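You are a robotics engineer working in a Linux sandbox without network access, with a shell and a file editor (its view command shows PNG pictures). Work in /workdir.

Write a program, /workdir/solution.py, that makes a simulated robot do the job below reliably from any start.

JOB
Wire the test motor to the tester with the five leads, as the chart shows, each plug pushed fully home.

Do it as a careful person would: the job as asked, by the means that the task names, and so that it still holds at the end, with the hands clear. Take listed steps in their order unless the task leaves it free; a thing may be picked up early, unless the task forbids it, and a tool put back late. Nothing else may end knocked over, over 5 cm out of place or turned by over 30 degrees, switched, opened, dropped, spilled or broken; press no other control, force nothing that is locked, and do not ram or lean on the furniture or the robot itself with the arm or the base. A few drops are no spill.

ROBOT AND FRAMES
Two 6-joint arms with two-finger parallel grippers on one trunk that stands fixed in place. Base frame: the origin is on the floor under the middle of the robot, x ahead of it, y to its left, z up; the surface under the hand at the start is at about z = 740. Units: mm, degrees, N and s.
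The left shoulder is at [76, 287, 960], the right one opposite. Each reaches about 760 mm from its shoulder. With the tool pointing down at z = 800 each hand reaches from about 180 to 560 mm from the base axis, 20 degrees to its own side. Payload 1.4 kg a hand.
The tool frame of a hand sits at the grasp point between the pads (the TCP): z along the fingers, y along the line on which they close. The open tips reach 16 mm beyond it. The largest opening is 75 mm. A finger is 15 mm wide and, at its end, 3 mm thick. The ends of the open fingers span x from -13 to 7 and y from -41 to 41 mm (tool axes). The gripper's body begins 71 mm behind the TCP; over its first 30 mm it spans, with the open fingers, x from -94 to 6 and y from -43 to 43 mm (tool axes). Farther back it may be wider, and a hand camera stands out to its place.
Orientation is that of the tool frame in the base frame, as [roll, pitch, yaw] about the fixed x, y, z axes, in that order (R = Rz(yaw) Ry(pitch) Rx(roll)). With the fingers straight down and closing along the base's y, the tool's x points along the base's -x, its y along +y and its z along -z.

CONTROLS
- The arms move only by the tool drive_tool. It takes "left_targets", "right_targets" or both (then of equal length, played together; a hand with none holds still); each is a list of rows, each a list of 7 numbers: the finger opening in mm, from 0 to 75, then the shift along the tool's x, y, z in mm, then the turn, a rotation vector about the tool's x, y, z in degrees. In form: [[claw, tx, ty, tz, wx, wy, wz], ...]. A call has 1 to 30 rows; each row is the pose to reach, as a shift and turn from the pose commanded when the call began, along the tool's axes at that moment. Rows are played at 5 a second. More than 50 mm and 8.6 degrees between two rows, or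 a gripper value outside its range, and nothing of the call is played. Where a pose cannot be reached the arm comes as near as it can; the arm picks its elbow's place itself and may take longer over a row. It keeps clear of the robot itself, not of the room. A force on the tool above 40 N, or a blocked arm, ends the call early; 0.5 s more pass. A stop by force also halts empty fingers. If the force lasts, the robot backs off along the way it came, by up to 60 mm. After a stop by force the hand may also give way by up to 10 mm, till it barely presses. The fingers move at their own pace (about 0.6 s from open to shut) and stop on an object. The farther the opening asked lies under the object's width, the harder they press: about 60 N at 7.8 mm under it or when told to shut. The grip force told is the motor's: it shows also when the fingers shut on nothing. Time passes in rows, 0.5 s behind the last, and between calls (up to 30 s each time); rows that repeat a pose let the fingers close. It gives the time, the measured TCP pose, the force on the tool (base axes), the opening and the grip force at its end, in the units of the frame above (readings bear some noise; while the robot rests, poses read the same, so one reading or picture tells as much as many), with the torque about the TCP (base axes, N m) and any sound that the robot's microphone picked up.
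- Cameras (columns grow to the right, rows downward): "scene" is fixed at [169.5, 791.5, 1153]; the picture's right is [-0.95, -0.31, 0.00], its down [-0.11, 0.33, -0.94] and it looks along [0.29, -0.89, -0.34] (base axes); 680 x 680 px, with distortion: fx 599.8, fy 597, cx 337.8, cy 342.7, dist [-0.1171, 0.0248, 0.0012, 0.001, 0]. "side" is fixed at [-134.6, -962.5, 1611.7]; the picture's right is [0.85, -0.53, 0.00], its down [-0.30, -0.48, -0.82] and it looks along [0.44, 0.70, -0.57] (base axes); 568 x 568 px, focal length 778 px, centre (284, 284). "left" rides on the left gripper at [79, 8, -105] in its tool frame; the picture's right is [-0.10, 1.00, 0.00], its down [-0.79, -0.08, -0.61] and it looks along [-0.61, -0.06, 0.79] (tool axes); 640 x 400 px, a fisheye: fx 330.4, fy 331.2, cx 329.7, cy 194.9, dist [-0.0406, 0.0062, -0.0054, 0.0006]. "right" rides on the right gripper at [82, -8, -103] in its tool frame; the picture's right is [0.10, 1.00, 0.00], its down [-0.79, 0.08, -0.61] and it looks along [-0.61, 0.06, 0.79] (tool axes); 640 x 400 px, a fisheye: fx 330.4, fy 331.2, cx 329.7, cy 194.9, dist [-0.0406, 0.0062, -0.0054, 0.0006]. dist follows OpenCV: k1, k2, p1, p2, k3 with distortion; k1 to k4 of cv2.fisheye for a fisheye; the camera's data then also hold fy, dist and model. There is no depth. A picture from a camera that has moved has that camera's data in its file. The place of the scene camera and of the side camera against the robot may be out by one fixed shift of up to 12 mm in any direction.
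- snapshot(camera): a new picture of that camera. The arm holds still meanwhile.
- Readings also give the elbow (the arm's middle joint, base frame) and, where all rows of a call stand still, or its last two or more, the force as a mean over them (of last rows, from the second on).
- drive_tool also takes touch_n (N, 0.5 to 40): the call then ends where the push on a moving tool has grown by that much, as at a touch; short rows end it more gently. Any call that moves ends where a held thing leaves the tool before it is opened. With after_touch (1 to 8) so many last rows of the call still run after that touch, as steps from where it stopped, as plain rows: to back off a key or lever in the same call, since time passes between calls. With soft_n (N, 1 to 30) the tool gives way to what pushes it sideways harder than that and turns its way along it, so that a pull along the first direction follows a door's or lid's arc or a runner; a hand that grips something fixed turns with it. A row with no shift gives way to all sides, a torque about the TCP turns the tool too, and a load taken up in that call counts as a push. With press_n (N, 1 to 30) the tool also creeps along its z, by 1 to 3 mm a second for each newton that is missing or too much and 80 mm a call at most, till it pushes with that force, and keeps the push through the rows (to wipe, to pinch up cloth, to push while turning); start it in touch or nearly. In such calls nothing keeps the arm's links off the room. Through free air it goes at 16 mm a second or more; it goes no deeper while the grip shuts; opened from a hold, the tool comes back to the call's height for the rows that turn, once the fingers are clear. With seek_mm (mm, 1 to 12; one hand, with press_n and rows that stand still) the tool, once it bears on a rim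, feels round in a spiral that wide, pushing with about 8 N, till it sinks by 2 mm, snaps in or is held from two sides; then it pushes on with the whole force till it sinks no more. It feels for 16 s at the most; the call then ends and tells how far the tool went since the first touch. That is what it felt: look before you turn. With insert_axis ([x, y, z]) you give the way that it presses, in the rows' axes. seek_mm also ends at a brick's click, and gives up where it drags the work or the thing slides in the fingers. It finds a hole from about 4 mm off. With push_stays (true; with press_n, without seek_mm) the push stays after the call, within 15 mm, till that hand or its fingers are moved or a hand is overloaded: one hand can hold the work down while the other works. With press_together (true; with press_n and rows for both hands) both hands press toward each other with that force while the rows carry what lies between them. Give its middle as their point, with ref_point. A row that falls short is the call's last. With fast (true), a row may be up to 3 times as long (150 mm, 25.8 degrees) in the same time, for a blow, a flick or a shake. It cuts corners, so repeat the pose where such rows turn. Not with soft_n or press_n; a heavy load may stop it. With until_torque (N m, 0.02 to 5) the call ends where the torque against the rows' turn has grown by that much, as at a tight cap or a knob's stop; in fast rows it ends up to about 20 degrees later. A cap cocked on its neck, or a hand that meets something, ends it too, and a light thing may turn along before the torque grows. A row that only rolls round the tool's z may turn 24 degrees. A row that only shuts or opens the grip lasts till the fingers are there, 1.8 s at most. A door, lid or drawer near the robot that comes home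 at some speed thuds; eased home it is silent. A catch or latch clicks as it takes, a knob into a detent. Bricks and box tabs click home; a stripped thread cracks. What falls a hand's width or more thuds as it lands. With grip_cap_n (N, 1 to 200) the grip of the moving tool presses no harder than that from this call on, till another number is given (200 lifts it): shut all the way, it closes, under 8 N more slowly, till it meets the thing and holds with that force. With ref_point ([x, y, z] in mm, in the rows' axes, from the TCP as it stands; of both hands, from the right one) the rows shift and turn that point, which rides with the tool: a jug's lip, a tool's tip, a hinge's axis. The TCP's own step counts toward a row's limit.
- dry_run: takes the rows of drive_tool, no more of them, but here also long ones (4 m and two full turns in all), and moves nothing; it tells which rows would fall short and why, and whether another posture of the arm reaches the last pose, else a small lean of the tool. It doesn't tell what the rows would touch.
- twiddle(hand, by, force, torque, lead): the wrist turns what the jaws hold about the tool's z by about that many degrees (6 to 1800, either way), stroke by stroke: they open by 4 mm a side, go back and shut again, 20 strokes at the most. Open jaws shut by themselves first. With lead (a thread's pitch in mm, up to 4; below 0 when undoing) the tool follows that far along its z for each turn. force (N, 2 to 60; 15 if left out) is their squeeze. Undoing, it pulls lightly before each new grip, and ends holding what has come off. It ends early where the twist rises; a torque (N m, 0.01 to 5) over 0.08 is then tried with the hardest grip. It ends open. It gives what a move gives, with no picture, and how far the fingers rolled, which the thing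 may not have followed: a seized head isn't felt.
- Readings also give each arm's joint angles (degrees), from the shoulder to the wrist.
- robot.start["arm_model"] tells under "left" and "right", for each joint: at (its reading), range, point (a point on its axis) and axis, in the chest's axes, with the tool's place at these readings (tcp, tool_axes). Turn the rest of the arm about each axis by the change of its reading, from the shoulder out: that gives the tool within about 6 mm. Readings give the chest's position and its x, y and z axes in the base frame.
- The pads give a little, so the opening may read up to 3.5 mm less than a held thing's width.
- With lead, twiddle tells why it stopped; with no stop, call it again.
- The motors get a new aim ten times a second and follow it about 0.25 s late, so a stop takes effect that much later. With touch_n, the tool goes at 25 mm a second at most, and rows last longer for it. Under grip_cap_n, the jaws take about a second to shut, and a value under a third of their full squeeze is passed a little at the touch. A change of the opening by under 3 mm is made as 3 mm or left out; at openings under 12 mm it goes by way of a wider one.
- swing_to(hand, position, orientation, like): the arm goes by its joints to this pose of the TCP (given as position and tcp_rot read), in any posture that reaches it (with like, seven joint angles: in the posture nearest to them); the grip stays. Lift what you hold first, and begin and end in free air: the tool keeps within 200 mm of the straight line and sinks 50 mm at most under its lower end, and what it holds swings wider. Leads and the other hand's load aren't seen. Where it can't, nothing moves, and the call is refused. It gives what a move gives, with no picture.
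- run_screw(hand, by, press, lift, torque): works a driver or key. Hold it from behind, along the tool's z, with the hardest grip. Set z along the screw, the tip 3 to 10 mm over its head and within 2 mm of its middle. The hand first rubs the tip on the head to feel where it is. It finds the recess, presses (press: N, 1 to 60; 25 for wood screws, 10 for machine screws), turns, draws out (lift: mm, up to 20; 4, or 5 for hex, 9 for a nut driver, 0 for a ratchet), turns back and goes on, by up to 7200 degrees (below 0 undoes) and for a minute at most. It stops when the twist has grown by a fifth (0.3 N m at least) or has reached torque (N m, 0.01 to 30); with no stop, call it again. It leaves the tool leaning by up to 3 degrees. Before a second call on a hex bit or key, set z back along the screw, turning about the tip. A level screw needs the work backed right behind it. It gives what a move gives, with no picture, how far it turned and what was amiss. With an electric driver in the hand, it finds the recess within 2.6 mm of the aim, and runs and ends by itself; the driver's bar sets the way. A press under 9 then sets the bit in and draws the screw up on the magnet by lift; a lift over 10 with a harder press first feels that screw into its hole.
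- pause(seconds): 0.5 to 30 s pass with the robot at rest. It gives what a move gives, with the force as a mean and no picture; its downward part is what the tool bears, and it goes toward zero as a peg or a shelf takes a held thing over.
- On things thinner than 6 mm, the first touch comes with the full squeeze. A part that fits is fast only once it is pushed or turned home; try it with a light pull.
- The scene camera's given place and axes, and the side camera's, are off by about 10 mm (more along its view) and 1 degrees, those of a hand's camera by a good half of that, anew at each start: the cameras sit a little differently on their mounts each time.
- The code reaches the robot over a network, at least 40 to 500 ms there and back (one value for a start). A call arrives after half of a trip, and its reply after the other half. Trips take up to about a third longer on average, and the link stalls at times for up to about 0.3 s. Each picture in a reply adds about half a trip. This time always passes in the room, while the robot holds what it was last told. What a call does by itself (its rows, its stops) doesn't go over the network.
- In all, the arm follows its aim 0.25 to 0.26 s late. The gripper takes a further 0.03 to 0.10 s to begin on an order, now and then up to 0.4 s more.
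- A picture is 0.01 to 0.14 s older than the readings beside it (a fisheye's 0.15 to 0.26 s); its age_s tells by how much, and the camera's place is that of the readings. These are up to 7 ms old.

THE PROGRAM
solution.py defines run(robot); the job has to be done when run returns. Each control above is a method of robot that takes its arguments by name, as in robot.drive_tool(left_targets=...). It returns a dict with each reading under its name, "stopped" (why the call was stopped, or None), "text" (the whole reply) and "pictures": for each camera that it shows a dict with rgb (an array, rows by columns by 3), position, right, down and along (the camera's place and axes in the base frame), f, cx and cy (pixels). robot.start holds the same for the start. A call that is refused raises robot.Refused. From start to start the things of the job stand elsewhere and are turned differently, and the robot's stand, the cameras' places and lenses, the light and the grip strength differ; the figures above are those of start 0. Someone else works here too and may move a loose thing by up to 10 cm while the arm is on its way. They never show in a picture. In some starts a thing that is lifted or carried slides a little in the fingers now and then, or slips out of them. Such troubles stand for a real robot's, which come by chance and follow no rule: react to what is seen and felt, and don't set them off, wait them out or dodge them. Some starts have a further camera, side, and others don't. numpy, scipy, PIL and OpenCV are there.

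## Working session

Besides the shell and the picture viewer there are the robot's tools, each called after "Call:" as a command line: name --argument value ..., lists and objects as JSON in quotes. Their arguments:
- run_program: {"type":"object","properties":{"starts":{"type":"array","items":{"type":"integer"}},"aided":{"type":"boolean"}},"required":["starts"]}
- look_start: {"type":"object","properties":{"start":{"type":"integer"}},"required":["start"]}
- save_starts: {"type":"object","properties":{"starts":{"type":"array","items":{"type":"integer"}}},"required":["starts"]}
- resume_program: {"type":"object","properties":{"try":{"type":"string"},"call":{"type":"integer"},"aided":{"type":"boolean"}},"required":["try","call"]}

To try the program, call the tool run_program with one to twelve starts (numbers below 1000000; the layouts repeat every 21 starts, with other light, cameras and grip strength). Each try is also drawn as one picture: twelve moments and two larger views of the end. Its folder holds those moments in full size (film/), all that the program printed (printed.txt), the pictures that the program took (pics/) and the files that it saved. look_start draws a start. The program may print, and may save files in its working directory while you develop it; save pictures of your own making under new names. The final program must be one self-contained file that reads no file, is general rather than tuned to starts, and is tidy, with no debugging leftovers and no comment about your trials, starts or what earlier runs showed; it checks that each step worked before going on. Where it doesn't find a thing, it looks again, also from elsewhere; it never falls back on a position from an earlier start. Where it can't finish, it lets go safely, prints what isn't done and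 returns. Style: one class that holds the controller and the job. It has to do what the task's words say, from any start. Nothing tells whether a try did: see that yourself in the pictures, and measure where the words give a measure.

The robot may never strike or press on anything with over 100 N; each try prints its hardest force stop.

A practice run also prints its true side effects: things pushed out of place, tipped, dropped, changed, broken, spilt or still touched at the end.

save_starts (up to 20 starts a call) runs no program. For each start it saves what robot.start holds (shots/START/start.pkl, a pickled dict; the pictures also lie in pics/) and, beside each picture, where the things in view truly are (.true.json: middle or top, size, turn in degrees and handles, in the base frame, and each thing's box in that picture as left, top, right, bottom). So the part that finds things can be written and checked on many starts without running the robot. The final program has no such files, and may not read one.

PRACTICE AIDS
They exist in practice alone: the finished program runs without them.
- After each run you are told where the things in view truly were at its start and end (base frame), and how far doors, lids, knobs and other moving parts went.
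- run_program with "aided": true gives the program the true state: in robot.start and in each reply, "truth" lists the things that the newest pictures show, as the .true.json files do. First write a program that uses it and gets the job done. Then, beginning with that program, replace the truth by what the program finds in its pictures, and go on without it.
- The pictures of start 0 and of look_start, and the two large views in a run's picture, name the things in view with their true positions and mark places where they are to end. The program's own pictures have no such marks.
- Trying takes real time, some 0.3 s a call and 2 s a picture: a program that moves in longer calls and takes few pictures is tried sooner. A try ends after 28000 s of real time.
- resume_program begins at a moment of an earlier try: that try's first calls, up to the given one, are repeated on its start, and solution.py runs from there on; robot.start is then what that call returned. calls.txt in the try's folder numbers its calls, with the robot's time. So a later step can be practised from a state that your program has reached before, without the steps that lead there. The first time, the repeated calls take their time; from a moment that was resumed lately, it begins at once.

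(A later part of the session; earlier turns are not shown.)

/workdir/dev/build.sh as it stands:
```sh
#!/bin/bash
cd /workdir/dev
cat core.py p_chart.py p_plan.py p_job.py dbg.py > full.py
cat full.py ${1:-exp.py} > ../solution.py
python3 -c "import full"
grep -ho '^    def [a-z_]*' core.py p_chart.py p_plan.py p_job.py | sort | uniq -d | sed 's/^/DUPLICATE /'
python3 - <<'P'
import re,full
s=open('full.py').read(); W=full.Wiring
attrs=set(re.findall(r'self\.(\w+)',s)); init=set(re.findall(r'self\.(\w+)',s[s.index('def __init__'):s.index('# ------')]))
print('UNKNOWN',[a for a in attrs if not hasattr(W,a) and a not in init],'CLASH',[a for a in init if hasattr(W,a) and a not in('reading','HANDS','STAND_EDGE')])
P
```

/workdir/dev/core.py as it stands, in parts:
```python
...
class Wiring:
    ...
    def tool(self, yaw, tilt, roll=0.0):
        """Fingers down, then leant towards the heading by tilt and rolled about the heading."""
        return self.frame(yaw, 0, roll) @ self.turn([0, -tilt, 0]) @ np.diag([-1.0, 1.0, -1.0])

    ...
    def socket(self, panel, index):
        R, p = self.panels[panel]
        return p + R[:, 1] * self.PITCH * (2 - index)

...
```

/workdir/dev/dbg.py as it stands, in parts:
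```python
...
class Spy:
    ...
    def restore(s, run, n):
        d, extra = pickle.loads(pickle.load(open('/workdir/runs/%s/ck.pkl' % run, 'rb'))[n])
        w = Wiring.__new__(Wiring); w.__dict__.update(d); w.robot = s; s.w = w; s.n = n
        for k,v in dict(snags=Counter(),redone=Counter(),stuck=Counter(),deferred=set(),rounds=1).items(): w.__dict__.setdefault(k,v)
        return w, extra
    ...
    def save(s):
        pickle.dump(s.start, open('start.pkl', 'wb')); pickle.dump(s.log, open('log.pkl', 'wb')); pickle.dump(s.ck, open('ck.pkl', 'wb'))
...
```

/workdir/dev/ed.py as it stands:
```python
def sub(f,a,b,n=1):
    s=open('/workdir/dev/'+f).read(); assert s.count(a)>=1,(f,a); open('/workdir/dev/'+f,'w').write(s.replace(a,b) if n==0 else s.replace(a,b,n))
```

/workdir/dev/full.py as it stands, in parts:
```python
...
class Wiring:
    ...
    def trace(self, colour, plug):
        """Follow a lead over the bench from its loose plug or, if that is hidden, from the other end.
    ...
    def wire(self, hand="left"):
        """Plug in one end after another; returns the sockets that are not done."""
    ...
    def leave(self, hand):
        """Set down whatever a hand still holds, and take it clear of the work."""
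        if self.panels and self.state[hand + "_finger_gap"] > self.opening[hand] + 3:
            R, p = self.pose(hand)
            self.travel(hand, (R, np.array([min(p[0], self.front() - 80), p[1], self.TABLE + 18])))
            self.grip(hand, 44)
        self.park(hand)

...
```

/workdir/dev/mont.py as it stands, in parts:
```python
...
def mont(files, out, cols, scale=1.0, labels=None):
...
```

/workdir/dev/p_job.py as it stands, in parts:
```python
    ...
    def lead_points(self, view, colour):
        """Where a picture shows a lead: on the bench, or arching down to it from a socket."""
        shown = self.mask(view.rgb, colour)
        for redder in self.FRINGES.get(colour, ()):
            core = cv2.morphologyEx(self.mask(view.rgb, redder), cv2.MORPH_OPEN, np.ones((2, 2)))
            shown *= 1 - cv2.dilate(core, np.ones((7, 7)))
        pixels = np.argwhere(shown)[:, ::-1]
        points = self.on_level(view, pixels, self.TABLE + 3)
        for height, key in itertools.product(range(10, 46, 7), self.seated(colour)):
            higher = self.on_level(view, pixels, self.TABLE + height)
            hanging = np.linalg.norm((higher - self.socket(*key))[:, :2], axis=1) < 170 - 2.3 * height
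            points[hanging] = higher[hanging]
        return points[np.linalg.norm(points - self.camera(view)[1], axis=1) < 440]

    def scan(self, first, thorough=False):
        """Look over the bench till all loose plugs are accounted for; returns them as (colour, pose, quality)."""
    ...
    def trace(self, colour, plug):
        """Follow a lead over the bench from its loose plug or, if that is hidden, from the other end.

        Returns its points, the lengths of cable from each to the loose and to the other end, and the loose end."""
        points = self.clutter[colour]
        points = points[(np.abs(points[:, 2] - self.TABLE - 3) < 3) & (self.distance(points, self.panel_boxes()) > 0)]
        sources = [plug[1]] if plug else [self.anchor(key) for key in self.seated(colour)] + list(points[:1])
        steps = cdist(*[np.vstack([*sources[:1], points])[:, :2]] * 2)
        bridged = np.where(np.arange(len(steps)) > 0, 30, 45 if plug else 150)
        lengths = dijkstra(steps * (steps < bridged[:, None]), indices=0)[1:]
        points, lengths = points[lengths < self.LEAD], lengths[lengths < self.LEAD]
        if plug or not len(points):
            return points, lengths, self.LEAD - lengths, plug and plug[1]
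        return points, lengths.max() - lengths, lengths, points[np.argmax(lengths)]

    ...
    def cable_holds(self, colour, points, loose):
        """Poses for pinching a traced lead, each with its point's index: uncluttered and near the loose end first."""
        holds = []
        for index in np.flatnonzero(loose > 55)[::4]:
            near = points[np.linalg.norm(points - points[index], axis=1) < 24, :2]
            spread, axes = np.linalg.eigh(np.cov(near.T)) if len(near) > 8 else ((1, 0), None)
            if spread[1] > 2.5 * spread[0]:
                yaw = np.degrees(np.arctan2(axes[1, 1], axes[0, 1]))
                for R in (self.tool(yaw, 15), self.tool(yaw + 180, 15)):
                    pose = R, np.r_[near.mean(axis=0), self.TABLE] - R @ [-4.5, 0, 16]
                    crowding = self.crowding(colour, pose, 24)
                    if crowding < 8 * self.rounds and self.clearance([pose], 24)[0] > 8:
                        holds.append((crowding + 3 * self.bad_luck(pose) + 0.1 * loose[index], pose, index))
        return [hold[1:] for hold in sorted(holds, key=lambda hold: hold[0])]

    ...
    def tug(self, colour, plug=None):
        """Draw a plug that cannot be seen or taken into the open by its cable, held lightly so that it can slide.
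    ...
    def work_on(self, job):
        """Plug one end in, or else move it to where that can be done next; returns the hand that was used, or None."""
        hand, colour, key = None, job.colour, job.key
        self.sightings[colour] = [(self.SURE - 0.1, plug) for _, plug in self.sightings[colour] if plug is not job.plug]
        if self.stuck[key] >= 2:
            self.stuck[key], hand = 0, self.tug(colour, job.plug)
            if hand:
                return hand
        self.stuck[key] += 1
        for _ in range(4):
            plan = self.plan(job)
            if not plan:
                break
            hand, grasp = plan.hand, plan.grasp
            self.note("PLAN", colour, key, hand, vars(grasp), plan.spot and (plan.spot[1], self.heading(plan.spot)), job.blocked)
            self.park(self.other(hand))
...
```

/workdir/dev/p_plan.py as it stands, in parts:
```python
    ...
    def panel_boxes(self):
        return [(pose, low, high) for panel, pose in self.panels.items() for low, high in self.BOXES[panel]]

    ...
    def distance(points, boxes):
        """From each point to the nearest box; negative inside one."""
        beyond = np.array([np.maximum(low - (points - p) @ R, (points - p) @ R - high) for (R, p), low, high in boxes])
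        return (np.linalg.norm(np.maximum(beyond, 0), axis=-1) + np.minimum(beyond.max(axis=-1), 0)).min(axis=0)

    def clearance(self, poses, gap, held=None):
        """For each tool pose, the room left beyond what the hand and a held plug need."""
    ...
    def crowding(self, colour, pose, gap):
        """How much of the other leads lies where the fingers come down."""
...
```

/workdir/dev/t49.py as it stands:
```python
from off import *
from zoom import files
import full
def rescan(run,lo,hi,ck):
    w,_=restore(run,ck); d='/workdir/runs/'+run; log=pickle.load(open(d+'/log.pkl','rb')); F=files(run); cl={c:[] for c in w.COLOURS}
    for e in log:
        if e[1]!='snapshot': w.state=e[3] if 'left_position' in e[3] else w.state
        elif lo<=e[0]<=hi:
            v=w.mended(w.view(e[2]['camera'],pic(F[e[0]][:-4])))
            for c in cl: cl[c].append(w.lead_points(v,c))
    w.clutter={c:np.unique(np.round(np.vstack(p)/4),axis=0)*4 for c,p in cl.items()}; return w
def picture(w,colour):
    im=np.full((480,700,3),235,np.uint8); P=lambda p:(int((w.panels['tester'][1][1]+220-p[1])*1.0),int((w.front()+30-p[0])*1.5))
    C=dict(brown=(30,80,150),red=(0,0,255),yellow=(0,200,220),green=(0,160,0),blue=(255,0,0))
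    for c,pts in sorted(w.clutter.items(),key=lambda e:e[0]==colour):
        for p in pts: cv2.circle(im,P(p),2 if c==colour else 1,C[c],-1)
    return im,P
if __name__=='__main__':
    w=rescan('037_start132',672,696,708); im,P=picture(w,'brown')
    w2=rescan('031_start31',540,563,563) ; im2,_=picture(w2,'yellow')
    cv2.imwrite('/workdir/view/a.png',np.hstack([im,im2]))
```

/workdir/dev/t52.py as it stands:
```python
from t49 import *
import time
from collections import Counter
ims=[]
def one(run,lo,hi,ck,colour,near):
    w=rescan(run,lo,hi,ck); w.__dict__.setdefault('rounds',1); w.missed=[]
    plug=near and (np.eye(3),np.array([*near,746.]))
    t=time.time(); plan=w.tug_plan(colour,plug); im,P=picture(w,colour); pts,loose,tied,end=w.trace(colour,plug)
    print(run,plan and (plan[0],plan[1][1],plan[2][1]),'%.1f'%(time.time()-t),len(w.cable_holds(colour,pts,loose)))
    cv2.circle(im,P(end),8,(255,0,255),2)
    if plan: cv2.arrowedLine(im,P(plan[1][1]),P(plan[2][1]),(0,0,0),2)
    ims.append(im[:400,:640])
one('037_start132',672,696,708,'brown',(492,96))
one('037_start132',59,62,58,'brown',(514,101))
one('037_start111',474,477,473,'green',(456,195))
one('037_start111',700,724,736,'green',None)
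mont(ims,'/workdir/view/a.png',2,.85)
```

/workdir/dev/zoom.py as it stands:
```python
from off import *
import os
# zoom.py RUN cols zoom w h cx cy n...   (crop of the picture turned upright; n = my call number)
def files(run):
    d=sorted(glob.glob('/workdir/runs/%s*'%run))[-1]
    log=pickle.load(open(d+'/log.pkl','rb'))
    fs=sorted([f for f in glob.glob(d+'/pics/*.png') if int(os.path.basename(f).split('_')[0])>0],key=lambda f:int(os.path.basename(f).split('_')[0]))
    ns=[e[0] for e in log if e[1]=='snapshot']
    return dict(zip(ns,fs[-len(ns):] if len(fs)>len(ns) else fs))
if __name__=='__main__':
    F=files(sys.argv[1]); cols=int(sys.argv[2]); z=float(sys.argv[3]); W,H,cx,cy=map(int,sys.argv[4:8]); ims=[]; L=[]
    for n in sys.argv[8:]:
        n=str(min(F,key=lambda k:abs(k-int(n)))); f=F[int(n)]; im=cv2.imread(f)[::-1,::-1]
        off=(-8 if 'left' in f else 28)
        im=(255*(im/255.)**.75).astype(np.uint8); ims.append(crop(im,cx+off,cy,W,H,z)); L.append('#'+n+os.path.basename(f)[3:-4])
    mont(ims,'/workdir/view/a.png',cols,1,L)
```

```bash
cd /workdir/dev; cat p_plan.py
```

```text
    # ------------------------------------------------------------------ planning

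    def hull(self, gap):
        """Points on the hand, in tool axes, and the room that each of them needs."""
        finger = [((6.5, 3, 16), (-4.5, 3, 16), -2), ((-13, 3, 9), (-94, 16, -58), -1),
                  ((-17, 4, 5.5), (-90, 15, -54.5), -1), ((6.5, 6, -2), (6.5, 8, -13), 0),
                  ((6.5, 12, -24), (6.5, 25, -55), 3), ((6.5, 25, -55), (-70, 20, -58), 0)]
        body = [((6, 43, -71), (-80, 43, -71), 6), ((-94, 43, -71), (-94, 0, -71), 0),
                ((6, 43, -101), (-94, 43, -101), 6), ((6, 43, -71), (6, 0, -71), 6),
                ((-44, 0, -120), (-44, 0, -220), 42)]
        camera = [((20, 8, -108), (55, 8, -108), 14), ((79, 8, -105), (79, 0, -105), 22)]
        edges = [(np.add(a, [0, gap / 2, 0]), np.add(b, [0, gap / 2, 0]), room) for a, b, room in finger]
        rows = np.vstack([np.linspace([*a, room], [*b, room], int(np.linalg.norm(np.subtract(a, b)) / 14) + 2)
                          for a, b, room in edges + body + camera])
        rows = np.vstack([rows, rows * [1, -1, 1, 1]])
        return rows[:, :3], rows[:, 3]

    def front(self):
        return min((pose[1][0] for pose in self.panels.values()), default=np.inf)

    def middle(self):
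        """The y halfway between the two panels."""
        return np.mean([pose[1][1] for pose in self.panels.values()])

    def panel_boxes(self):
        return [(pose, low, high) for panel, pose in self.panels.items() for low, high in self.BOXES[panel]]

    def obstacles(self):
        """Boxes that the hands keep out of, as (pose, low corner, high corner)."""
        stand = [((np.eye(3), np.zeros(3)), (-300, -600, low), (self.stand_edge + more, 600, 857))
                 for low, more in ((782, -8), (810, 3))]
        plugs = [((self.panels[key[0]][0], self.socket(*key)), (-48, -8, -45), (0, 8, 8)) for key in self.filled]
        return stand + self.panel_boxes() + plugs

    @staticmethod
    def distance(points, boxes):
        """From each point to the nearest box; negative inside one."""
        beyond = np.array([np.maximum(low - (points - p) @ R, (points - p) @ R - high) for (R, p), low, high in boxes])
        return (np.linalg.norm(np.maximum(beyond, 0), axis=-1) + np.minimum(beyond.max(axis=-1), 0)).min(axis=0)

    def clearance(self, poses, gap, held=None):
        """For each tool pose, the room left beyond what the hand and a held plug need."""
        points, room = self.hull(gap)
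        if held:
            points = np.vstack([points, held[1] + np.outer([-15, 0, 15, 27], held[0][:, 0])])
            room = np.r_[room, 7, 7, 7, 6]
        world = np.array([points @ R.T + p for R, p in poses])
        height = np.where(points[:, 2] < -20, world[..., 2] - self.TABLE, np.inf)
        return (np.minimum(height, self.distance(world, self.obstacles())) - room).min(axis=1)

    def levelled(self, plug):
        """A plug's pose if it lay flat on the bench."""
        return self.frame(self.heading(plug)), plug[1] - self.HALF * abs(plug[0][2, 0]) * self.UP

    def grasp(self, swivel, tilt, roll=0, slide=0, along=0):
        """A way to take a plug: the hand's turns, and the fingers' place across and along the plug."""
        endwise, skew = 70 < abs(swivel) < 110, np.radians(abs((swivel + 90) % 180 - 90))
        gap = 44 if endwise else 2 * self.RADIUS / np.cos(skew) + 13 * np.tan(skew) + 10
        awkward = 7 + 18 * np.cos(skew) + 0.2 * max(0, tilt - 10) if endwise else 0.6 * (gap - 23)
        return SimpleNamespace(swivel=swivel, tilt=tilt, roll=roll, slide=slide, along=along, endwise=endwise, gap=gap,
                               cost=awkward + 0.5 * abs(roll) + abs(slide) + 0.05 * abs(tilt - 15))

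    def grasp_pose(self, plug, grasp):
        """Tool pose with a lying plug between the pads, and the tips on the bench or, endwise, on pin and sleeve."""
        tilt, plug = grasp.tilt + self.slope(plug) * np.cos(np.radians(grasp.swivel)), self.levelled(plug)
        R = self.tool(self.heading(plug) + grasp.swivel, tilt, grasp.roll)
        corner = min(([x, y, 16] for x in (6.5, -4.5) for y in (9.5, -9.5)), key=R[2].dot)
        if grasp.endwise:
            return R, plug[1] + plug[0] @ [1, 0, 3] - R @ [corner[0], 0, 16]
        pad = np.array([1, grasp.slide, (R[2] @ corner + self.RADIUS - R[2, 0] - R[2, 1] * grasp.slide) / R[2, 2]])
        return R, plug[1] + grasp.along * plug[0][:, 0] - R @ pad

    def hover(self, pose, gap):
        """The pose above a grasp, set off from the panels or the stand if they are close."""
        options = [(pose[0], pose[1] + [aside, 0, self.HOVER]) for aside in (0, -22, 25)]
        return options[np.argmax(np.minimum(self.clearance(options, gap), 14))]

    def crowding(self, colour, pose, gap):
        """How much of the other leads lies where the fingers come down."""
        R, p = pose
        others = np.vstack([points for name, points in self.clutter.items() if name != colour])
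        tip = p + R @ [1, 0, 13]
        offsets = (others - tip) @ self.frame(self.heading((R[:, [1, 0, 2]], p)))
        ahead, height = offsets[:, 1], others[:, 2] - self.TABLE - 3
        return np.sum((np.abs(offsets[:, 0]) < gap / 2 + 5) & (np.abs(ahead) < 9 + height))

    def grasps(self, colour, plug, direct):
        """Ways to take a plug, best first; a direct one holds it ready for its socket."""
        if direct:
            choices = itertools.product((0, 12, -12, 24, -24), [self.TILT], [0], [0], [self.BEHIND])
        else:
            swivels = [flip + skew for flip in (0, 180) for skew in (0, 25, -25, 50, -50)]
            tilts = self.TILT, 15, -10, -25
            choices = [*itertools.product(swivels, tilts, (0, 12, -12, 24, -24), (0, 5, -5), [0]),
                       *itertools.product(swivels, tilts, [0], [0], (8, -8)),
                       *itertools.product((90, -90, 75, -75, 105, -105), (46, 30, 10, -20, -27, -33), [0], [0], [0])]
        options = list(itertools.starmap(self.grasp, choices))
        for grasp in options:
            pose = self.grasp_pose(plug, grasp)
            grasp.room = self.clearance([pose, self.raised(pose, 17)], grasp.gap).min()
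            grasp.cost += (0.2 * abs(grasp.along) * (not direct) + 1.5 * max(0, 8 - grasp.room)
                           + 0.4 * self.crowding(colour, pose, grasp.gap) + self.bad_luck(pose))
        return sorted((grasp for grasp in options if grasp.room > 0), key=lambda grasp: grasp.cost)

    def bad_luck(self, pose):
        """What it costs that grasps like this one have failed."""
        return sum(7 * np.exp(-np.sum((self.twist(pose, failed) / [15, 15, 15, 30, 30, 30]) ** 2))
                   for failed in self.missed)

    def raised(self, pose, height):
        return pose[0], pose[1] + height * self.UP

    def margin(self, hand, *poses):
        """Degrees left to the nearest joint limit over some true poses."""
        least = 90.0
        for pose in poses:
            least = min(least, self.solve(hand, pose)[1])
            if least < 0:
                break
        return least

    def ready(self):
        """A plug's pose in the tool frame after a direct grasp."""
        F = self.tool(0, self.TILT).T
        return F, self.FINGERTIP + F @ [10.5, 0, 5.5]

    def at_socket(self, key, held, offset):
        """Tool pose that puts a held plug's tip at an offset from a socket's mouth."""
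        R = self.panels[key[0]][0]
        middle = self.socket(*key) + R @ np.subtract(offset, [self.HALF + self.PIN, 0, 0])
        return self.compose((R, middle), self.inverse(held))

    def socket_margin(self, hand, key):
        return self.margin(hand, *(self.at_socket(key, self.ready(), (depth, 0, 0)) for depth in (25, -25)))

    def grasp_margin(self, hand, plug, grasp):
        pose = self.grasp_pose(plug, grasp)
        return self.margin(hand, pose, self.hover(pose, grasp.gap))

    def direct_plan(self, colour, plug, key):
        """The hand and grasp that can take a plug straight to a socket, or None."""
        plans, grasps = [], self.grasps(colour, plug, True)
        for hand in self.HANDS:
            spare = self.socket_margin(hand, key)
            for grasp in grasps if spare > 14 else []:
                margin = self.grasp_margin(hand, plug, grasp)
                if margin > 4:
                    cramped = 0.5 * max(0, 30 - spare) + 0.5 * max(0, 10 - margin)
                    cost = grasp.cost + cramped + 2 * self.setbacks[hand, key]
                    plans.append(SimpleNamespace(hand=hand, grasp=grasp, spot=None, cost=cost))
                    break
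        return min(plans, key=lambda plan: plan.cost, default=None)

    def in_front(self, plug, key, length=165, width=42):
        """Whether a lead that hangs from a socket would come down on a plug."""
        depth, aside, _ = (self.socket(*key) - plug[1]) @ self.panels[key[0]][0]
        return depth < length and abs(aside) < width

    def ranked_spots(self, job, spots):
        """Of poses on the bench, each with a cost, those fit for a job's plug: the near and uncluttered ones first."""
        clutter = np.vstack([points[:, :2] for name, points in self.clutter.items() if name != job.colour])
        ranked, sockets = [], [key for keys in self.chart.values() for key in keys if key != job.key]
        for cost, (R, p) in spots:
            within = max(245, self.front() - self.BRINK) < p[0] < self.front() - 55
            if within and all(np.linalg.norm(p - other[1]) > 50 for other in job.others):
                room = cdist(clutter, p[:2] + np.outer([-15, 0, 15], R[:2, 0])).min(initial=30)
                covered = sum(self.in_front((R, p), key) * (16 if key in job.rivals else 4) for key in sockets)
                ranked.append((cost + 0.1 * np.linalg.norm(p - job.plug[1]) + max(0, 22 - room) + covered, (R, p)))
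        return [spot for _, spot in sorted(ranked, key=lambda entry: entry[0])]

    def can_lay(self, hand, spot, grasp):
        room = self.clearance([self.grasp_pose(spot, grasp)], grasp.gap)[0]
        return room > 5 and self.grasp_margin(hand, spot, grasp) > 3

    def spot_aside(self, job, plan):
        """Where to lay a job's plug so that it lies clear of a lead that it has picked up, without straining that."""
        R, p = self.levelled(job.plug)
        spots = [(0, (R, p + reach * self.frame(bearing)[:, 0])) for reach in (35, 55) for bearing in range(0, 360, 30)]
        fit = (spot for spot in self.ranked_spots(job, spots) if self.can_lay(plan.hand, spot, plan.grasp))
        return next(fit, job.plug)

    def free_spots(self, job):
        """Poses on the bench, nearest first, from which a job's plug could be taken straight to its socket
        even if its cable springs back."""
        colour, plug, key, spots = job.colour, job.plug, job.key, []
        inward = -np.sign(plug[1][1] - self.middle())
        for depth, dy, turn in itertools.product(range(70, 230, 20), (0, 30, -30, 60, -60, 100, -100, -140),
                                                 (0, 30, 60, 90)):
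            yaw = self.heading(plug) * (1 - turn / max(abs(self.heading(plug)), turn + 1))
            place = np.array([self.front() - depth, plug[1][1] + inward * dy, self.LYING_Z])
            spots.append((0.05 * max(0, -dy) + 0.1 * turn, (self.frame(yaw), place)))
        rated, spring = [], self.frame(np.sign(self.heading(plug)) * min(10 + 12 * self.shifted_ends[key], 40))
        for spot in self.ranked_spots(job, spots):
            plan = self.direct_plan(colour, spot, key)
            easy = plan and plan.cost < 7 + 2 * self.setbacks[plan.hand, key]
            if easy and self.direct_plan(colour, (spot[0] @ spring, spot[1]), key):
                yield spot
            elif plan:
                rated.append((plan.cost, spot))
        yield from (spot for cost, spot in sorted(rated, key=lambda entry: entry[0]) if cost < 16)

    def shift_plan(self, job):
        """The hand, grasp and free spot for laying a plug where it can be taken directly, or None."""
        takes = ((hand, grasp) for grasp in self.grasps(job.colour, job.plug, False) for hand in self.HANDS
                 if self.grasp_margin(hand, job.plug, grasp) > 6)
        takes = list(itertools.islice(takes, 16))
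        spots = list(itertools.islice(self.free_spots(job), 8 if takes else 0))
        for (hand, grasp), spot in itertools.product(takes, spots):
            if self.can_lay(hand, spot, grasp):
                return SimpleNamespace(hand=hand, grasp=grasp, spot=spot, cost=grasp.cost)
        return None
```

```bash
cd /workdir/dev; cat > t53.py <<'E'
from t49 import *
ims=[]
def one(run,lo,hi,ck,colour,near):
    w=rescan(run,lo,hi,ck); w.__dict__.setdefault('rounds',1); w.missed=[]
    plug=near and (np.eye(3),np.array([*near,746.]))
    im,P=picture(w,colour); pts,loose,tied,end=w.trace(colour,plug)
    print(run,ck,'rounds',w.rounds,'clutter',len(w.clutter[colour]),'traced',len(pts),'maxlen %.0f'%loose.max(initial=0),'filled',len(w.filled))
    for p in pts: cv2.circle(im,P(p),1,(255,255,255),-1)
    rows=[]
    for index in np.flatnonzero(loose>55)[::12]:
        near_=pts[np.linalg.norm(pts-pts[index],axis=1)<24,:2]
        spread,axes=np.linalg.eigh(np.cov(near_.T)) if len(near_)>8 else ((1,0),None)
        if axes is None: rows.append((pts[index][:2].round().tolist(),'few',len(near_))); continue
        yaw=np.degrees(np.arctan2(axes[1,1],axes[0,1])); r=[]
        for R in (w.tool(yaw,15),w.tool(yaw+180,15)):
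            pose=R,np.r_[near_.mean(axis=0),w.TABLE]-R@[-4.5,0,16]
            r.append((int(w.crowding(colour,pose,24)),int(w.clearance([pose],24)[0])))
        rows.append((pts[index][:2].round().tolist(),int(loose[index]),'%.1f'%(spread[1]/spread[0]),r))
    for r in rows[:14]: print('  ',r)
    if end is not None: cv2.circle(im,P(end),8,(255,0,255),2)
    ims.append(im[:400,:640])
one('037_start132',672,696,708,'brown',(492,96))
one('037_start132',59,62,58,'brown',(514,101))
one('037_start111',474,477,472,'green',(456,195))
one('037_start111',700,724,736,'green',None)
mont(ims,'/workdir/view/a.png',2,.85)
E
python3 t53.py
```

```text
037_start132 708 rounds 2 clutter 3557 traced 114 maxlen 100 filled 9
   ([496.0, -4.0], 100, '4.3', [(121, -25), (126, -25)])
   ([500.0, 0.0], 96, '5.9', [(125, -25), (129, -26)])
   ([504.0, 4.0], 92, '7.9', [(125, -25), (125, -25)])
037_start132 58 rounds 1 clutter 350 traced 69 maxlen 69 filled 0
   ([512.0, 32.0], 69, '11.7', [(2, -35), (0, -39)])
037_start111 472 rounds 1 clutter 283 traced 132 maxlen 236 filled 6
   ([408.0, -28.0], 228, '19.5', [(7, 32), (10, 32)])
   ([412.0, -16.0], 216, '22.1', [(8, 32), (14, 32)])
   ([416.0, 52.0], 148, '27.2', [(23, 28), (15, 28)])
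   ([424.0, 60.0], 138, '30.7', [(18, 26), (12, 26)])
   ([428.0, 76.0], 122, '32.4', [(12, 20), (4, 31)])
   ([432.0, 112.0], 86, '29.2', [(0, 23), (0, 22)])
   ([440.0, 132.0], 65, '34.6', [(0, 6), (0, 15)])
037_start111 736 rounds 2 clutter 571 traced 318 maxlen 374 filled 9
   ([396.0, -156.0], 331, '6.5', [(26, 32), (55, 32)])
   ([400.0, -140.0], 319, '7.5', [(55, 32), (103, 32)])
   ([404.0, -184.0], 358, '9.1', [(2, 28), (8, 32)])
   ([404.0, -136.0], 317, '8.1', [(71, 32), (123, 31)])
   ([404.0, -84.0], 267, '8.6', [(78, 28), (49, 32)])
   ([404.0, -12.0], 195, '9.1', [(16, 32), (41, 32)])
   ([404.0, 36.0], 147, '3.9', [(131, 32), (146, 26)])
   ([408.0, -156.0], 337, '6.6', [(26, 32), (55, 32)])
   ([408.0, -108.0], 291, '8.4', [(173, 32), (136, 27)])
   ([408.0, -60.0], 243, '8.1', [(37, 29), (38, 32)])
   ([408.0, -12.0], 195, '9.1', [(16, 32), (41, 32)])
   ([408.0, 36.0], 147, '3.9', [(131, 32), (146, 26)])
   ([412.0, -116.0], 300, '8.2', [(169, 32), (167, 27)])
   ([412.0, -68.0], 252, '8.3', [(46, 28), (36, 32)])
```

View /workdir/view/a.png

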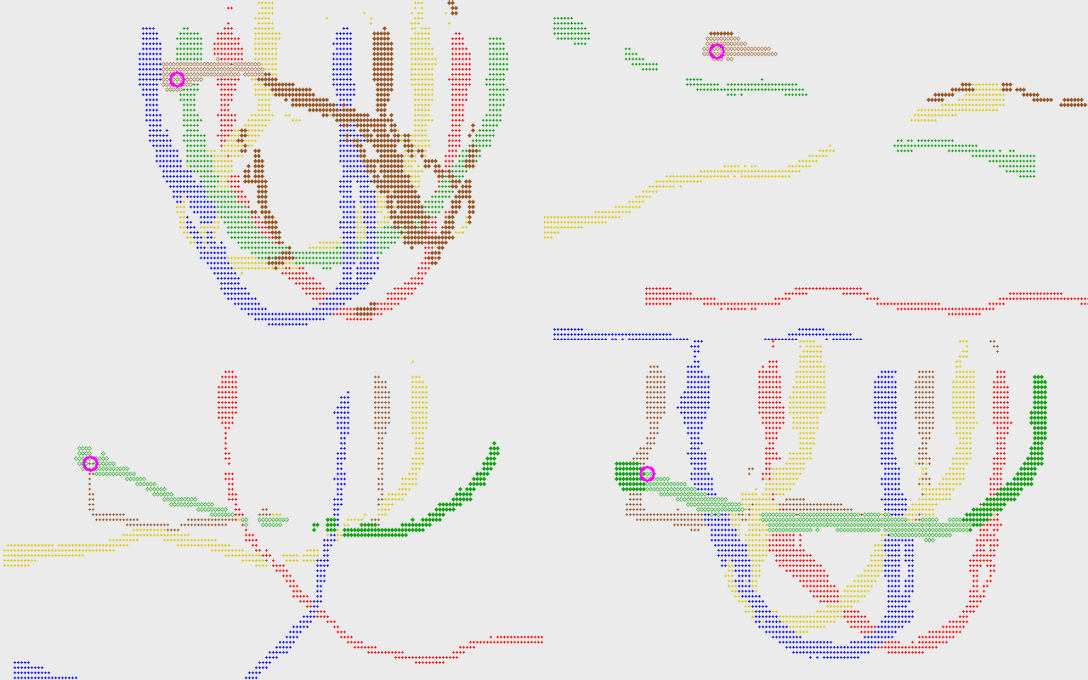

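```bash
cd /workdir/dev; python3 - <<'E'
from ed import sub
sub('p_job.py','''        points = self.clutter[colour]
        points = points[(np.abs(points[:, 2] - self.TABLE - 3) < 3) & (self.distance(points, self.panel_boxes()) > 0)]
''','''        points = self.clutter[colour][self.distance(self.clutter[colour], self.panel_boxes()) > 0]
''')
sub('p_job.py','''        holds = []
        for index in np.flatnonzero(loose > 55)[::4]:
            near = points[np.linalg.norm(points - points[index], axis=1) < 24, :2]
''','''        holds, lying = [], points[:, 2] < self.TABLE + 6
        for index in np.flatnonzero(lying & (loose > 55))[::4]:
            near = points[lying & (np.linalg.norm(points - points[index], axis=1) < 24), :2]
''')
E
sed -i 's/473,/472,/' t52.py; grep -n "OVERVIEWS" -A3 core.py | head -8; ./build.sh; python3 t52.py
```

```text
49:    OVERVIEWS = [((-190, 140, 175), 0, 12), ((-110, 90, 165), 5, 12), ((-175, 90, 105), -28, 75),
50-                 ((-150, 270, 165), 0, 75), ((-120, -20, 150), 12, 75), ((-165, 220, 120), -24, 12)]
51-    # Where the pin feels for the hole, sideways and upwards from where it is seen.
52-    PROBES = [(0, 0), (0, -1.5), (0, 1.5), (1.7, 0), (-1.7, 0), (0, -4), (0, 3.5)]
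UNKNOWN [] CLASH []
037_start132 None 0.7 0
037_start132 None 0.0 0
037_start111 ('left', array([445.1, 143.9, 754.3]), array([317.8,  95.3, 766.3])) 0.0 18
037_start111 ('left', array([410.9, -19.3, 754.3]), array([ 367.8, -144.7,  766.3])) 0.1 9
```

View /workdir/view/a.png

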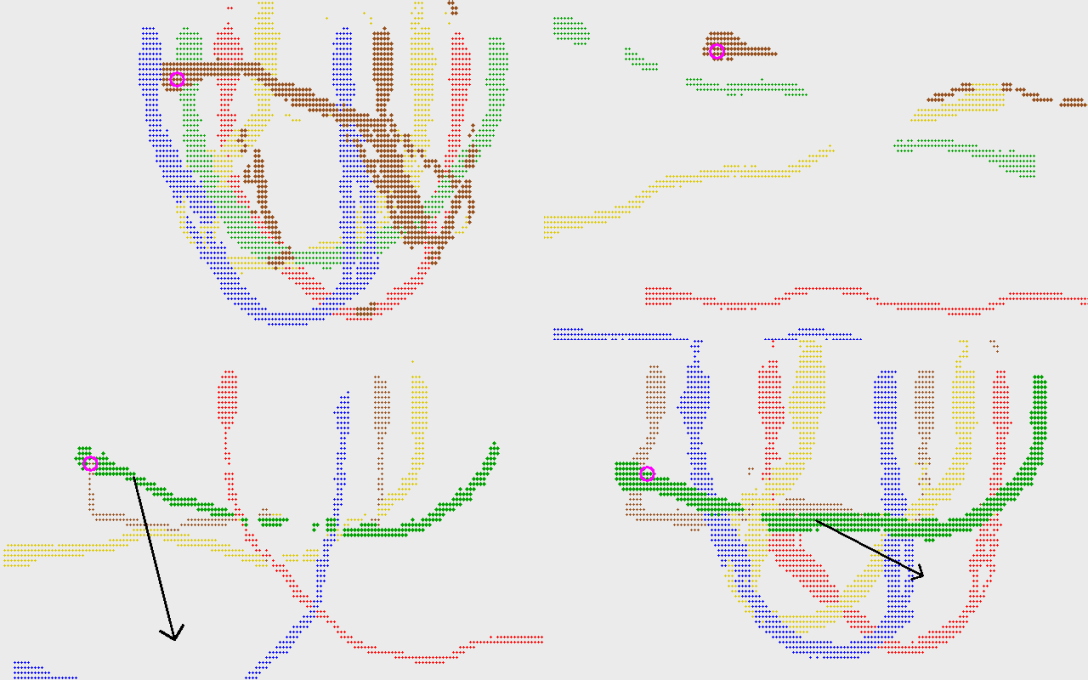

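```bash
cd /workdir/dev; python3 - <<'E'
from ed import sub
sub('p_job.py','''            hanging = np.linalg.norm((higher - self.socket(*key))[:, :2], axis=1) < 170 - 2.3 * height
''','''            depth, aside, _ = (self.socket(*key) - higher).T
            hanging = (np.hypot(depth, aside) < 170 - 2.3 * height) & (np.abs(aside) < 1.2 * depth + 15)
''')
sub('p_job.py','''        if self.stuck[key] >= 2:
            self.stuck[key], hand = 0, self.tug(colour, job.plug)
''','''        if self.stuck[key] >= 2:
            self.scan("left", thorough=True)
            self.stuck[key], hand = 0, self.tug(colour, job.plug)
''')
E
./build.sh; python3 t52.py; cat mkres.sh; cat e_res.py; cat e_tug.py; grep -n MARK /workdir/runs/037_start132/printed.txt | awk '{printf "%s ", $0}' | cut -c1-900
```

```text
UNKNOWN [] CLASH []
037_start132 None 0.8 0
037_start132 None 0.0 0
037_start111 ('left', array([445.1, 143.9, 754.3]), array([317.8,  95.3, 766.3])) 0.0 18
037_start111 ('left', array([410.9, -19.3, 754.3]), array([ 367.8, -144.7,  766.3])) 0.1 9
#!/bin/bash
# mkres.sh RUN N [steps] : resume experiment that goes on wiring from MARK N
cat > /workdir/dev/e_res.py <<P
def run(robot):
    robot=Spy(robot); w,extra=robot.restore('$1',$2); left=[${3:-99}]; scan=w.scan
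    def limited(*a,**k):
        left[0]-=1
        if left[0]<0: raise Unfinished
        return scan(*a,**k)
    w.scan=limited
    try: print('undone',w.wire(extra['hand']))
    except Unfinished: pass
    finally:
        for h in w.HANDS: w.leave(h)
        print(len(w.filled),'filled',{k[0][0]+str(k[1]):v for k,v in w.failures.items() if v},'rounds',w.rounds); robot.save()
P
/workdir/dev/build.sh e_res.py
def run(robot):
    robot=Spy(robot); w,extra=robot.restore('033_start61',280); left=[3]; scan=w.scan
    def limited(*a,**k):
        left[0]-=1
        if left[0]<0: raise Unfinished
        return scan(*a,**k)
    w.scan=limited
    try: print('undone',w.wire(extra['hand']))
    except Unfinished: pass
    finally:
        for h in w.HANDS: w.leave(h)
        print(len(w.filled),'filled',{k[0][0]+str(k[1]):v for k,v in w.failures.items() if v},'rounds',w.rounds); robot.save()
def run(robot):
    robot=Spy(robot); w,extra=robot.restore('031_start31',563); w.deferred=set(); w.rounds=2
    try:
        robot.mark('',hand='right',quiet=True)
        w.scan('right',thorough=True); pickle.dump(w.clutter,open('clutter.pkl','wb'))
        w.tug('green'); w.sightings={}
        print('undone',w.wire('right'),dict(w.failures))
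    finally:
        robot.save()
```

```bash
cd /workdir/dev; cat dbg.py; python3 t53.py 2>&1 | head -16; grep MARK /workdir/runs/037_start132/printed.txt | head -30 | cut -c1-30 | tr '\n' ';'; ls /workdir/runs/037_start132 | head; ls /workdir/cks | head -3
```

```text
import pickle, time, copy, glob
np.set_printoptions(precision=1, suppress=True, linewidth=170)
A = np.array
class Spy:
    def __init__(s, robot):
        s.r = robot; s.start = robot.start; s.Refused = robot.Refused; s.n = 0; s.log = []; s.truth = robot.start.get('truth'); s.w = None; s.ck = {}
    def __getattr__(s, name):
        def call(**k):
            if s.w is not None: aim = copy.deepcopy(s.w.aim)
            r = getattr(s.r, name)(**k); s.n += 1
            if 'truth' in r and r['truth']: s.truth = r['truth']
            s.log.append((s.n, name, k, {a: b for a, b in r.items() if a != 'pictures'}, aim if s.w is not None else None))
            return r
        return call
    def mark(s, tag, quiet=False, **extra):
        d = {k: v for k, v in s.w.__dict__.items() if k not in ('robot',) and not callable(v)}
        d['state'] = {k: v for k, v in d['state'].items() if k != 'pictures'}
        s.ck[s.n] = pickle.dumps((d, extra)); quiet or print('MARK', s.n, tag)
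    def restore(s, run, n):
        d, extra = pickle.loads(pickle.load(open('/workdir/runs/%s/ck.pkl' % run, 'rb'))[n])
        w = Wiring.__new__(Wiring); w.__dict__.update(d); w.robot = s; s.w = w; s.n = n
        for k,v in dict(snags=Counter(),redone=Counter(),stuck=Counter(),deferred=set(),rounds=1).items(): w.__dict__.setdefault(k,v)
        return w, extra
    def plug(s, colour, near):
        if not s.truth: return None
        T = s.truth['things'] if isinstance(s.truth, dict) else s.truth
        ts = [t for t in T if t['name'] == colour + ' plug']
        if not ts: return None
        t = min(ts, key=lambda t: np.linalg.norm(np.array(t['centre']) - near))
        return t['centre'], t['tilt']
    def save(s):
        pickle.dump(s.start, open('start.pkl', 'wb')); pickle.dump(s.log, open('log.pkl', 'wb')); pickle.dump(s.ck, open('ck.pkl', 'wb'))
def st(w, h, tag=''):
    r = w.state; R, p = w.reading(h)
    print(' #%d %s %s t=%.0f read' % (w.robot.n, tag, h[0], r['time_s']), p, 'aim-read', w.aim[h][1] - p, 'F', r.get(h + '_mean force', r[h + '_wrist_force']), 'gap', r[h + '_finger_gap'], (r['stopped'] or '')[:60], r.get('sound') or '')
def ang(R):
    a = R[:, 0]; return np.degrees([np.arctan2(a[1], a[0]), np.arcsin(a[2])])
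LOG=[]
def _note(self,*a,only=True):
    if not only: return
    r=self.robot if hasattr(self,'robot') else None
    if not isinstance(r,Spy): return
    if a[0]=='MARK': r.mark('',hand=a[1],quiet=True)
    f=lambda x: '%.1f'%x if isinstance(x,float) else str({k:(round(float(v),1)) for k,v in x.items()}) if isinstance(x,dict) else str(x)
    import re
    LOG.append(re.sub(r' +',' ',re.sub(r"np.float64|array|'[a-z]+': |stopped in |; the commanded.*|\(the readings.*|[',]",'','#%d '%r.n+' '.join(f(x) for x in a))))
    open('notes.txt','a').write(LOG[-1]+'\n')
def _describe(self,colour,plug):
    t=self.robot.plug(colour,plug[1]) if isinstance(getattr(self,'robot',None),Spy) else None
    c=plug[1]+2*plug[0][:,0]; a=ang(plug[0])
    return '(%.0f %.0f %.0f y%.0f p%.1f)'%(*c,*a)+(' T(%.0f %.0f %.0f t%d)'%(*t[0],t[1]) if t else '')
def _dheld(self,held):
    F=self.tool(0,self.TILT).T; return '%s %s'%(F.T@(held[1]-self.FINGERTIP),ang(F.T@held[0]))
Wiring.note=_note; Wiring.describe=_describe; Wiring.describe_held=_dheld
037_start132 708 rounds 2 clutter 3549 traced 721 maxlen 374 filled 9
   ([348.0, -208.0], 356, '1.3', [(16, 32), (25, 32)])
   ([364.0, -216.0], 351, '3.2', [(19, 27), (23, 32)])
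   ([368.0, -224.0], 356, '7.4', [(18, 22), (16, 32)])
   ([368.0, -176.0], 319, '2.3', [(37, 32), (45, 32)])
   ([376.0, -228.0], 356, '5.9', [(19, 22), (18, 32)])
   ([380.0, -228.0], 355, '5.9', [(22, 21), (17, 32)])
   ([380.0, -164.0], 302, '2.2', [(55, 20), (54, 32)])
   ([384.0, -180.0], 311, '1.5', [(55, 15), (49, 32)])
   ([388.0, -248.0], 369, '1.7', [(16, 21), (12, 32)])
   ([388.0, -156.0], 291, '2.4', [(64, 14), (52, 32)])
   ([392.0, -168.0], 297, '1.3', [(66, 8), (51, 32)])
   ([396.0, -176.0], 300, '1.6', [(70, 4), (54, 32)])
   ([400.0, -244.0], 359, '1.3', [(91, -1), (35, 28)])
   ([400.0, -168.0], 291, '1.6', [(67, 8), (52, 31)])
037_start132 58 rounds 1 clutter 350 traced 69 maxlen 69 filled 0
calls.txt
ck.pkl
film
film.png
log.pkl
notes.txt
pics
printed.txt
solution.py
start.pkl
021_468.pkl
021_49.pkl
021_503.pkl
```

```bash
cd /workdir/dev; ./mkres.sh 037_start111 472 9; grep -E "^#(4[7-9][0-9]|5[0-9][0-9]) " /workdir/runs/037_start111/notes.txt | grep -E "MARK|PLAN|gap|spot" | cut -c1-150 | head -30
```

```text
UNKNOWN [] CLASH []
#472 MARK left
#477 PLAN green (tester 2) left {180.0 15.0 0.0 0.0 8.0 0.0 23.0 8.4 9.3} (([452.8 254.2 746.5]) (73.85515878410958)) False
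#481 spot 0.64 0.83 21 (456 193 742 y74 p0.3) T(463 202 746 t90) 0
#484 MARK left
#488 PLAN blue (tester 1) left {-12.0 41.0 0.0 0.0 -8.7 0.0 26.1 3.1 20.9} None False
#492 spot 0.72 0.82 48 (288 267 749 y82 p1.1) T(296 273 747 t90) 0
#498 gap 11.7 [8.6 0. 4.4] [ 0. -0.4]
#511 MARK left
#516 PLAN yellow (tester 4) left {-12.0 41.0 0.0 0.0 -8.7 0.0 26.1 3.1 22.5} None False
#520 spot 0.75 0.81 60 (379 278 749 y99 p1.3) T(386 285 747 t90) 0
#531 gap 11.7 [9.2 0. 4.6] [ 0. -0.2]
#550 MARK left
#556 PLAN red (motor 3) right {0.0 41.0 0.0 0.0 -8.7 0.0 23.0 4.1 21.4} None False
#560 spot 0.75 0.88 44 (316 -392 746 y-90 p0.6) T(329 -385 747 t90) 0
#566 gap 11.7 [8.3 0. 4.4] [ 0. -0.1]
#579 MARK right
#584 PLAN green (tester 2) left {0.0 -10.0 0.0 0.0 8.0 0.0 23.0 10.9 12.6} (([392.8 223.3 746.5]) (74.72115810959949)) False
#588 spot 0.53 0.67 92 (456 197 744 y74 p0.0) T(463 201 747 t90) 0
#591 MARK left
#595 PLAN green (tester 2) left {180.0 15.0 0.0 0.0 -8.0 0.0 23.0 9.8 8.5} (([412.8 222. 746.5]) (73.31892710439966)) False
#599 spot 0.59 0.77 65 (456 192 743 y74 p-0.0) T(463 201 747 t90) 0
```

Call:
resume_program --try "037_start111" --call 472 --aided true

```text
start 111: the program ran to its end; ended at 1133 s after 194 calls; force stops 0; side effects: none; picture: runs/038_start111/film.png
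truly, at the start (base frame, mm): brown lead middle [500.0, -168.0, 742.0]; brown plug middle [523.0, 104.0, 746.0], turned -10.0 degrees; brown plug middle [487.0, -441.0, 746.0], turned -156.0 degrees; blue lead middle [293.0, 4.0, 742.0]; blue plug middle [297.0, 278.0, 746.0], turned -15.0 degrees; blue plug middle [288.0, -270.0, 746.0], turned -165.0 degrees; green lead middle [485.0, 11.0, 743.0]; green plug middle [537.0, 280.0, 746.0], turned -13.0 degrees; green plug middle [435.0, -258.0, 746.0], turned 173.0 degrees; red lead middle [329.0, -100.0, 742.0]; red plug middle [329.0, 174.0, 746.0], turned -44.0 degrees; red plug middle [329.0, -374.0, 746.0], turned -144.0 degrees; yellow lead middle [435.0, 46.0, 742.0]; yellow plug middle [379.0, 314.0, 746.0], turned -155.0 degrees; yellow plug middle [489.0, -222.0, 746.0], turned 4.0 degrees; yellow t-shirt middle [525.0, -686.0, 775.0], its own corners (two of the hem, then the upper outer ends) [[530.0, -606.0, 742.0], [548.0, -681.0, 741.0], [427.0, -703.0, 741.0], [598.0, -626.0, 743.0]], the middle of its top edge [473.0, -778.0, 742.0], 17% lying open
truly, at the end (base frame, mm): brown lead middle [424.0, 29.0, 759.0]; brown plug middle [518.0, 175.0, 785.0], turned 88.0 degrees; brown plug middle [519.0, -142.0, 785.0], turned 90.0 degrees; blue lead middle [389.0, -5.0, 760.0]; blue plug middle [519.0, 130.0, 785.0], turned -90.0 degrees; blue plug middle [519.0, -97.0, 785.0], turned -84.0 degrees; green lead middle [413.0, -92.0, 756.0]; green plug middle [519.0, 85.0, 785.0], turned 86.0 degrees; green plug middle [519.0, -277.0, 785.0], turned -89.0 degrees; red lead middle [389.0, -98.0, 759.0]; red plug middle [519.0, 40.0, 785.0], turned -90.0 degrees; red plug middle [519.0, -232.0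, 785.0], turned 94.0 degrees; yellow lead middle [405.0, -37.0, 760.0]; yellow plug middle [519.0, -5.0, 785.0], turned 82.0 degrees; yellow plug middle [519.0, -187.0, 785.0], turned 23.0 degrees; yellow t-shirt middle [525.0, -686.0, 775.0], its own corners (two of the hem, then the upper outer ends) [[530.0, -606.0, 742.0], [548.0, -681.0, 741.0], [427.0, -703.0, 741.0], [598.0, -626.0, 743.0]], the middle of its top edge [473.0, -778.0, 742.0], 17% lying open
undone []
10 filled {'t0': 2, 't2': 2, 'm0': 1} rounds 2
```

```bash
cd /workdir/dev; grep -E "MARK|PLAN|gap|spot|TUG|pinch|SNAG" /workdir/runs/038_start111/notes.txt | cut -c1-150 | head -50
```

```text
#472 MARK left
#477 PLAN green (tester 2) left {0.0 41.0 0.0 0.0 -8.7 0.0 23.0 11.3 9.9} None False
#481 spot 0.61 0.71 48 (457 203 744 y76 p1.4) T(463 202 746 t90) 0
#498 gap 11.7 [12. 0. 5.] [0. 0.1]
#517 MARK left
#522 PLAN blue (tester 1) left {-12.0 41.0 0.0 0.0 -8.7 0.0 26.1 3.1 20.9} None False
#526 spot 0.73 0.77 48 (288 267 748 y82 p0.2) T(296 273 747 t90) 0
#537 gap 11.7 [9.8 0. 4.8] [ 0. -0.3]
#550 MARK left
#556 PLAN yellow (tester 4) left {-12.0 41.0 0.0 0.0 -8.7 0.0 26.1 3.1 22.3} None False
#560 spot 0.76 0.78 63 (378 279 749 y99 p1.3) T(386 285 747 t90) 0
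#571 gap 11.7 [9.5 0. 4.6] [ 0. -0.4]
#602 MARK left
#607 PLAN red (motor 3) right {0.0 41.0 0.0 0.0 -8.7 0.0 23.0 1.3 21.3} None False
#611 spot 0.74 0.84 45 (316 -391 746 y-90 p0.5) T(329 -385 747 t90) 0
#617 gap 11.7 [7.7 0. 4.8] [ 0. -0.2]
#632 MARK right
```

```bash
cd /workdir/dev; cat > e_tug.py <<'E'
def run(robot):
    robot=Spy(robot); w,extra=robot.restore('037_start111',472); left=[7]; scan=w.scan
    w.stuck[('tester',2)]=2
    def limited(*a,**k):
        left[0]-=1
        if left[0]<0: raise Unfinished
        return scan(*a,**k)
    w.scan=limited
    real=w.seated_plug; fake=[3]
    def seated(task):
        gap=real(task)
        if gap is not None and fake[0]>0 and task.colour=='green':
            fake[0]-=1; return 2.5
        return gap
    w.seated_plug=seated
    try: print('undone',w.wire(extra['hand']))
    except Unfinished: pass
    finally:
        for h in w.HANDS: w.leave(h)
        print(len(w.filled),'filled',{k[0][0]+str(k[1]):v for k,v in w.failures.items() if v},'rounds',w.rounds); robot.save()
E
./build.sh e_tug.py
```

```text
UNKNOWN [] CLASH []
```

Call:
resume_program --try "037_start111" --call 472 --aided true

```text
start 111: the program ran to its end; ended at 1215 s after 235 calls; force stops 0; side effects: none; picture: runs/039_start111/film.png
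truly, at the start (base frame, mm): brown lead middle [500.0, -168.0, 742.0]; brown plug middle [523.0, 104.0, 746.0], turned -10.0 degrees; brown plug middle [487.0, -441.0, 746.0], turned -156.0 degrees; blue lead middle [293.0, 4.0, 742.0]; blue plug middle [297.0, 278.0, 746.0], turned -15.0 degrees; blue plug middle [288.0, -270.0, 746.0], turned -165.0 degrees; green lead middle [485.0, 11.0, 743.0]; green plug middle [537.0, 280.0, 746.0], turned -13.0 degrees; green plug middle [435.0, -258.0, 746.0], turned 173.0 degrees; red lead middle [329.0, -100.0, 742.0]; red plug middle [329.0, 174.0, 746.0], turned -44.0 degrees; red plug middle [329.0, -374.0, 746.0], turned -144.0 degrees; yellow lead middle [435.0, 46.0, 742.0]; yellow plug middle [379.0, 314.0, 746.0], turned -155.0 degrees; yellow plug middle [489.0, -222.0, 746.0], turned 4.0 degrees; yellow t-shirt middle [525.0, -686.0, 775.0], its own corners (two of the hem, then the upper outer ends) [[530.0, -606.0, 742.0], [548.0, -681.0, 741.0], [427.0, -703.0, 741.0], [598.0, -626.0, 743.0]], the middle of its top edge [473.0, -778.0, 742.0], 17% lying open
truly, at the end (base frame, mm): brown lead middle [431.0, 32.0, 760.0]; brown plug middle [518.0, 175.0, 785.0], turned 93.0 degrees; brown plug middle [519.0, -142.0, 785.0], turned 90.0 degrees; blue lead middle [389.0, 0.0, 758.0]; blue plug middle [519.0, 130.0, 785.0], turned 132.0 degrees; blue plug middle [519.0, -97.0, 785.0], turned -83.0 degrees; green lead middle [376.0, -104.0, 750.0]; green plug middle [434.0, 121.0, 747.0], turned 118.0 degrees; green plug middle [519.0, -277.0, 785.0], turned -89.0 degrees; red lead middle [390.0, -102.0, 759.0]; red plug middle [519.0, 40.0, 785.0], turned -91.0 degrees; red plug middle [519.0, -232.0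, 785.0], turned 91.0 degrees; yellow lead middle [426.0, -21.0, 761.0]; yellow plug middle [519.0, -5.0, 785.0], turned 89.0 degrees; yellow plug middle [519.0, -187.0, 785.0], turned 45.0 degrees; yellow t-shirt middle [525.0, -686.0, 775.0], its own corners (two of the hem, then the upper outer ends) [[530.0, -606.0, 742.0], [548.0, -681.0, 741.0], [427.0, -703.0, 741.0], [598.0, -626.0, 743.0]], the middle of its top edge [473.0, -778.0, 742.0], 17% lying open
9 filled {'t0': 2, 't2': 4, 'm0': 1} rounds 1
```

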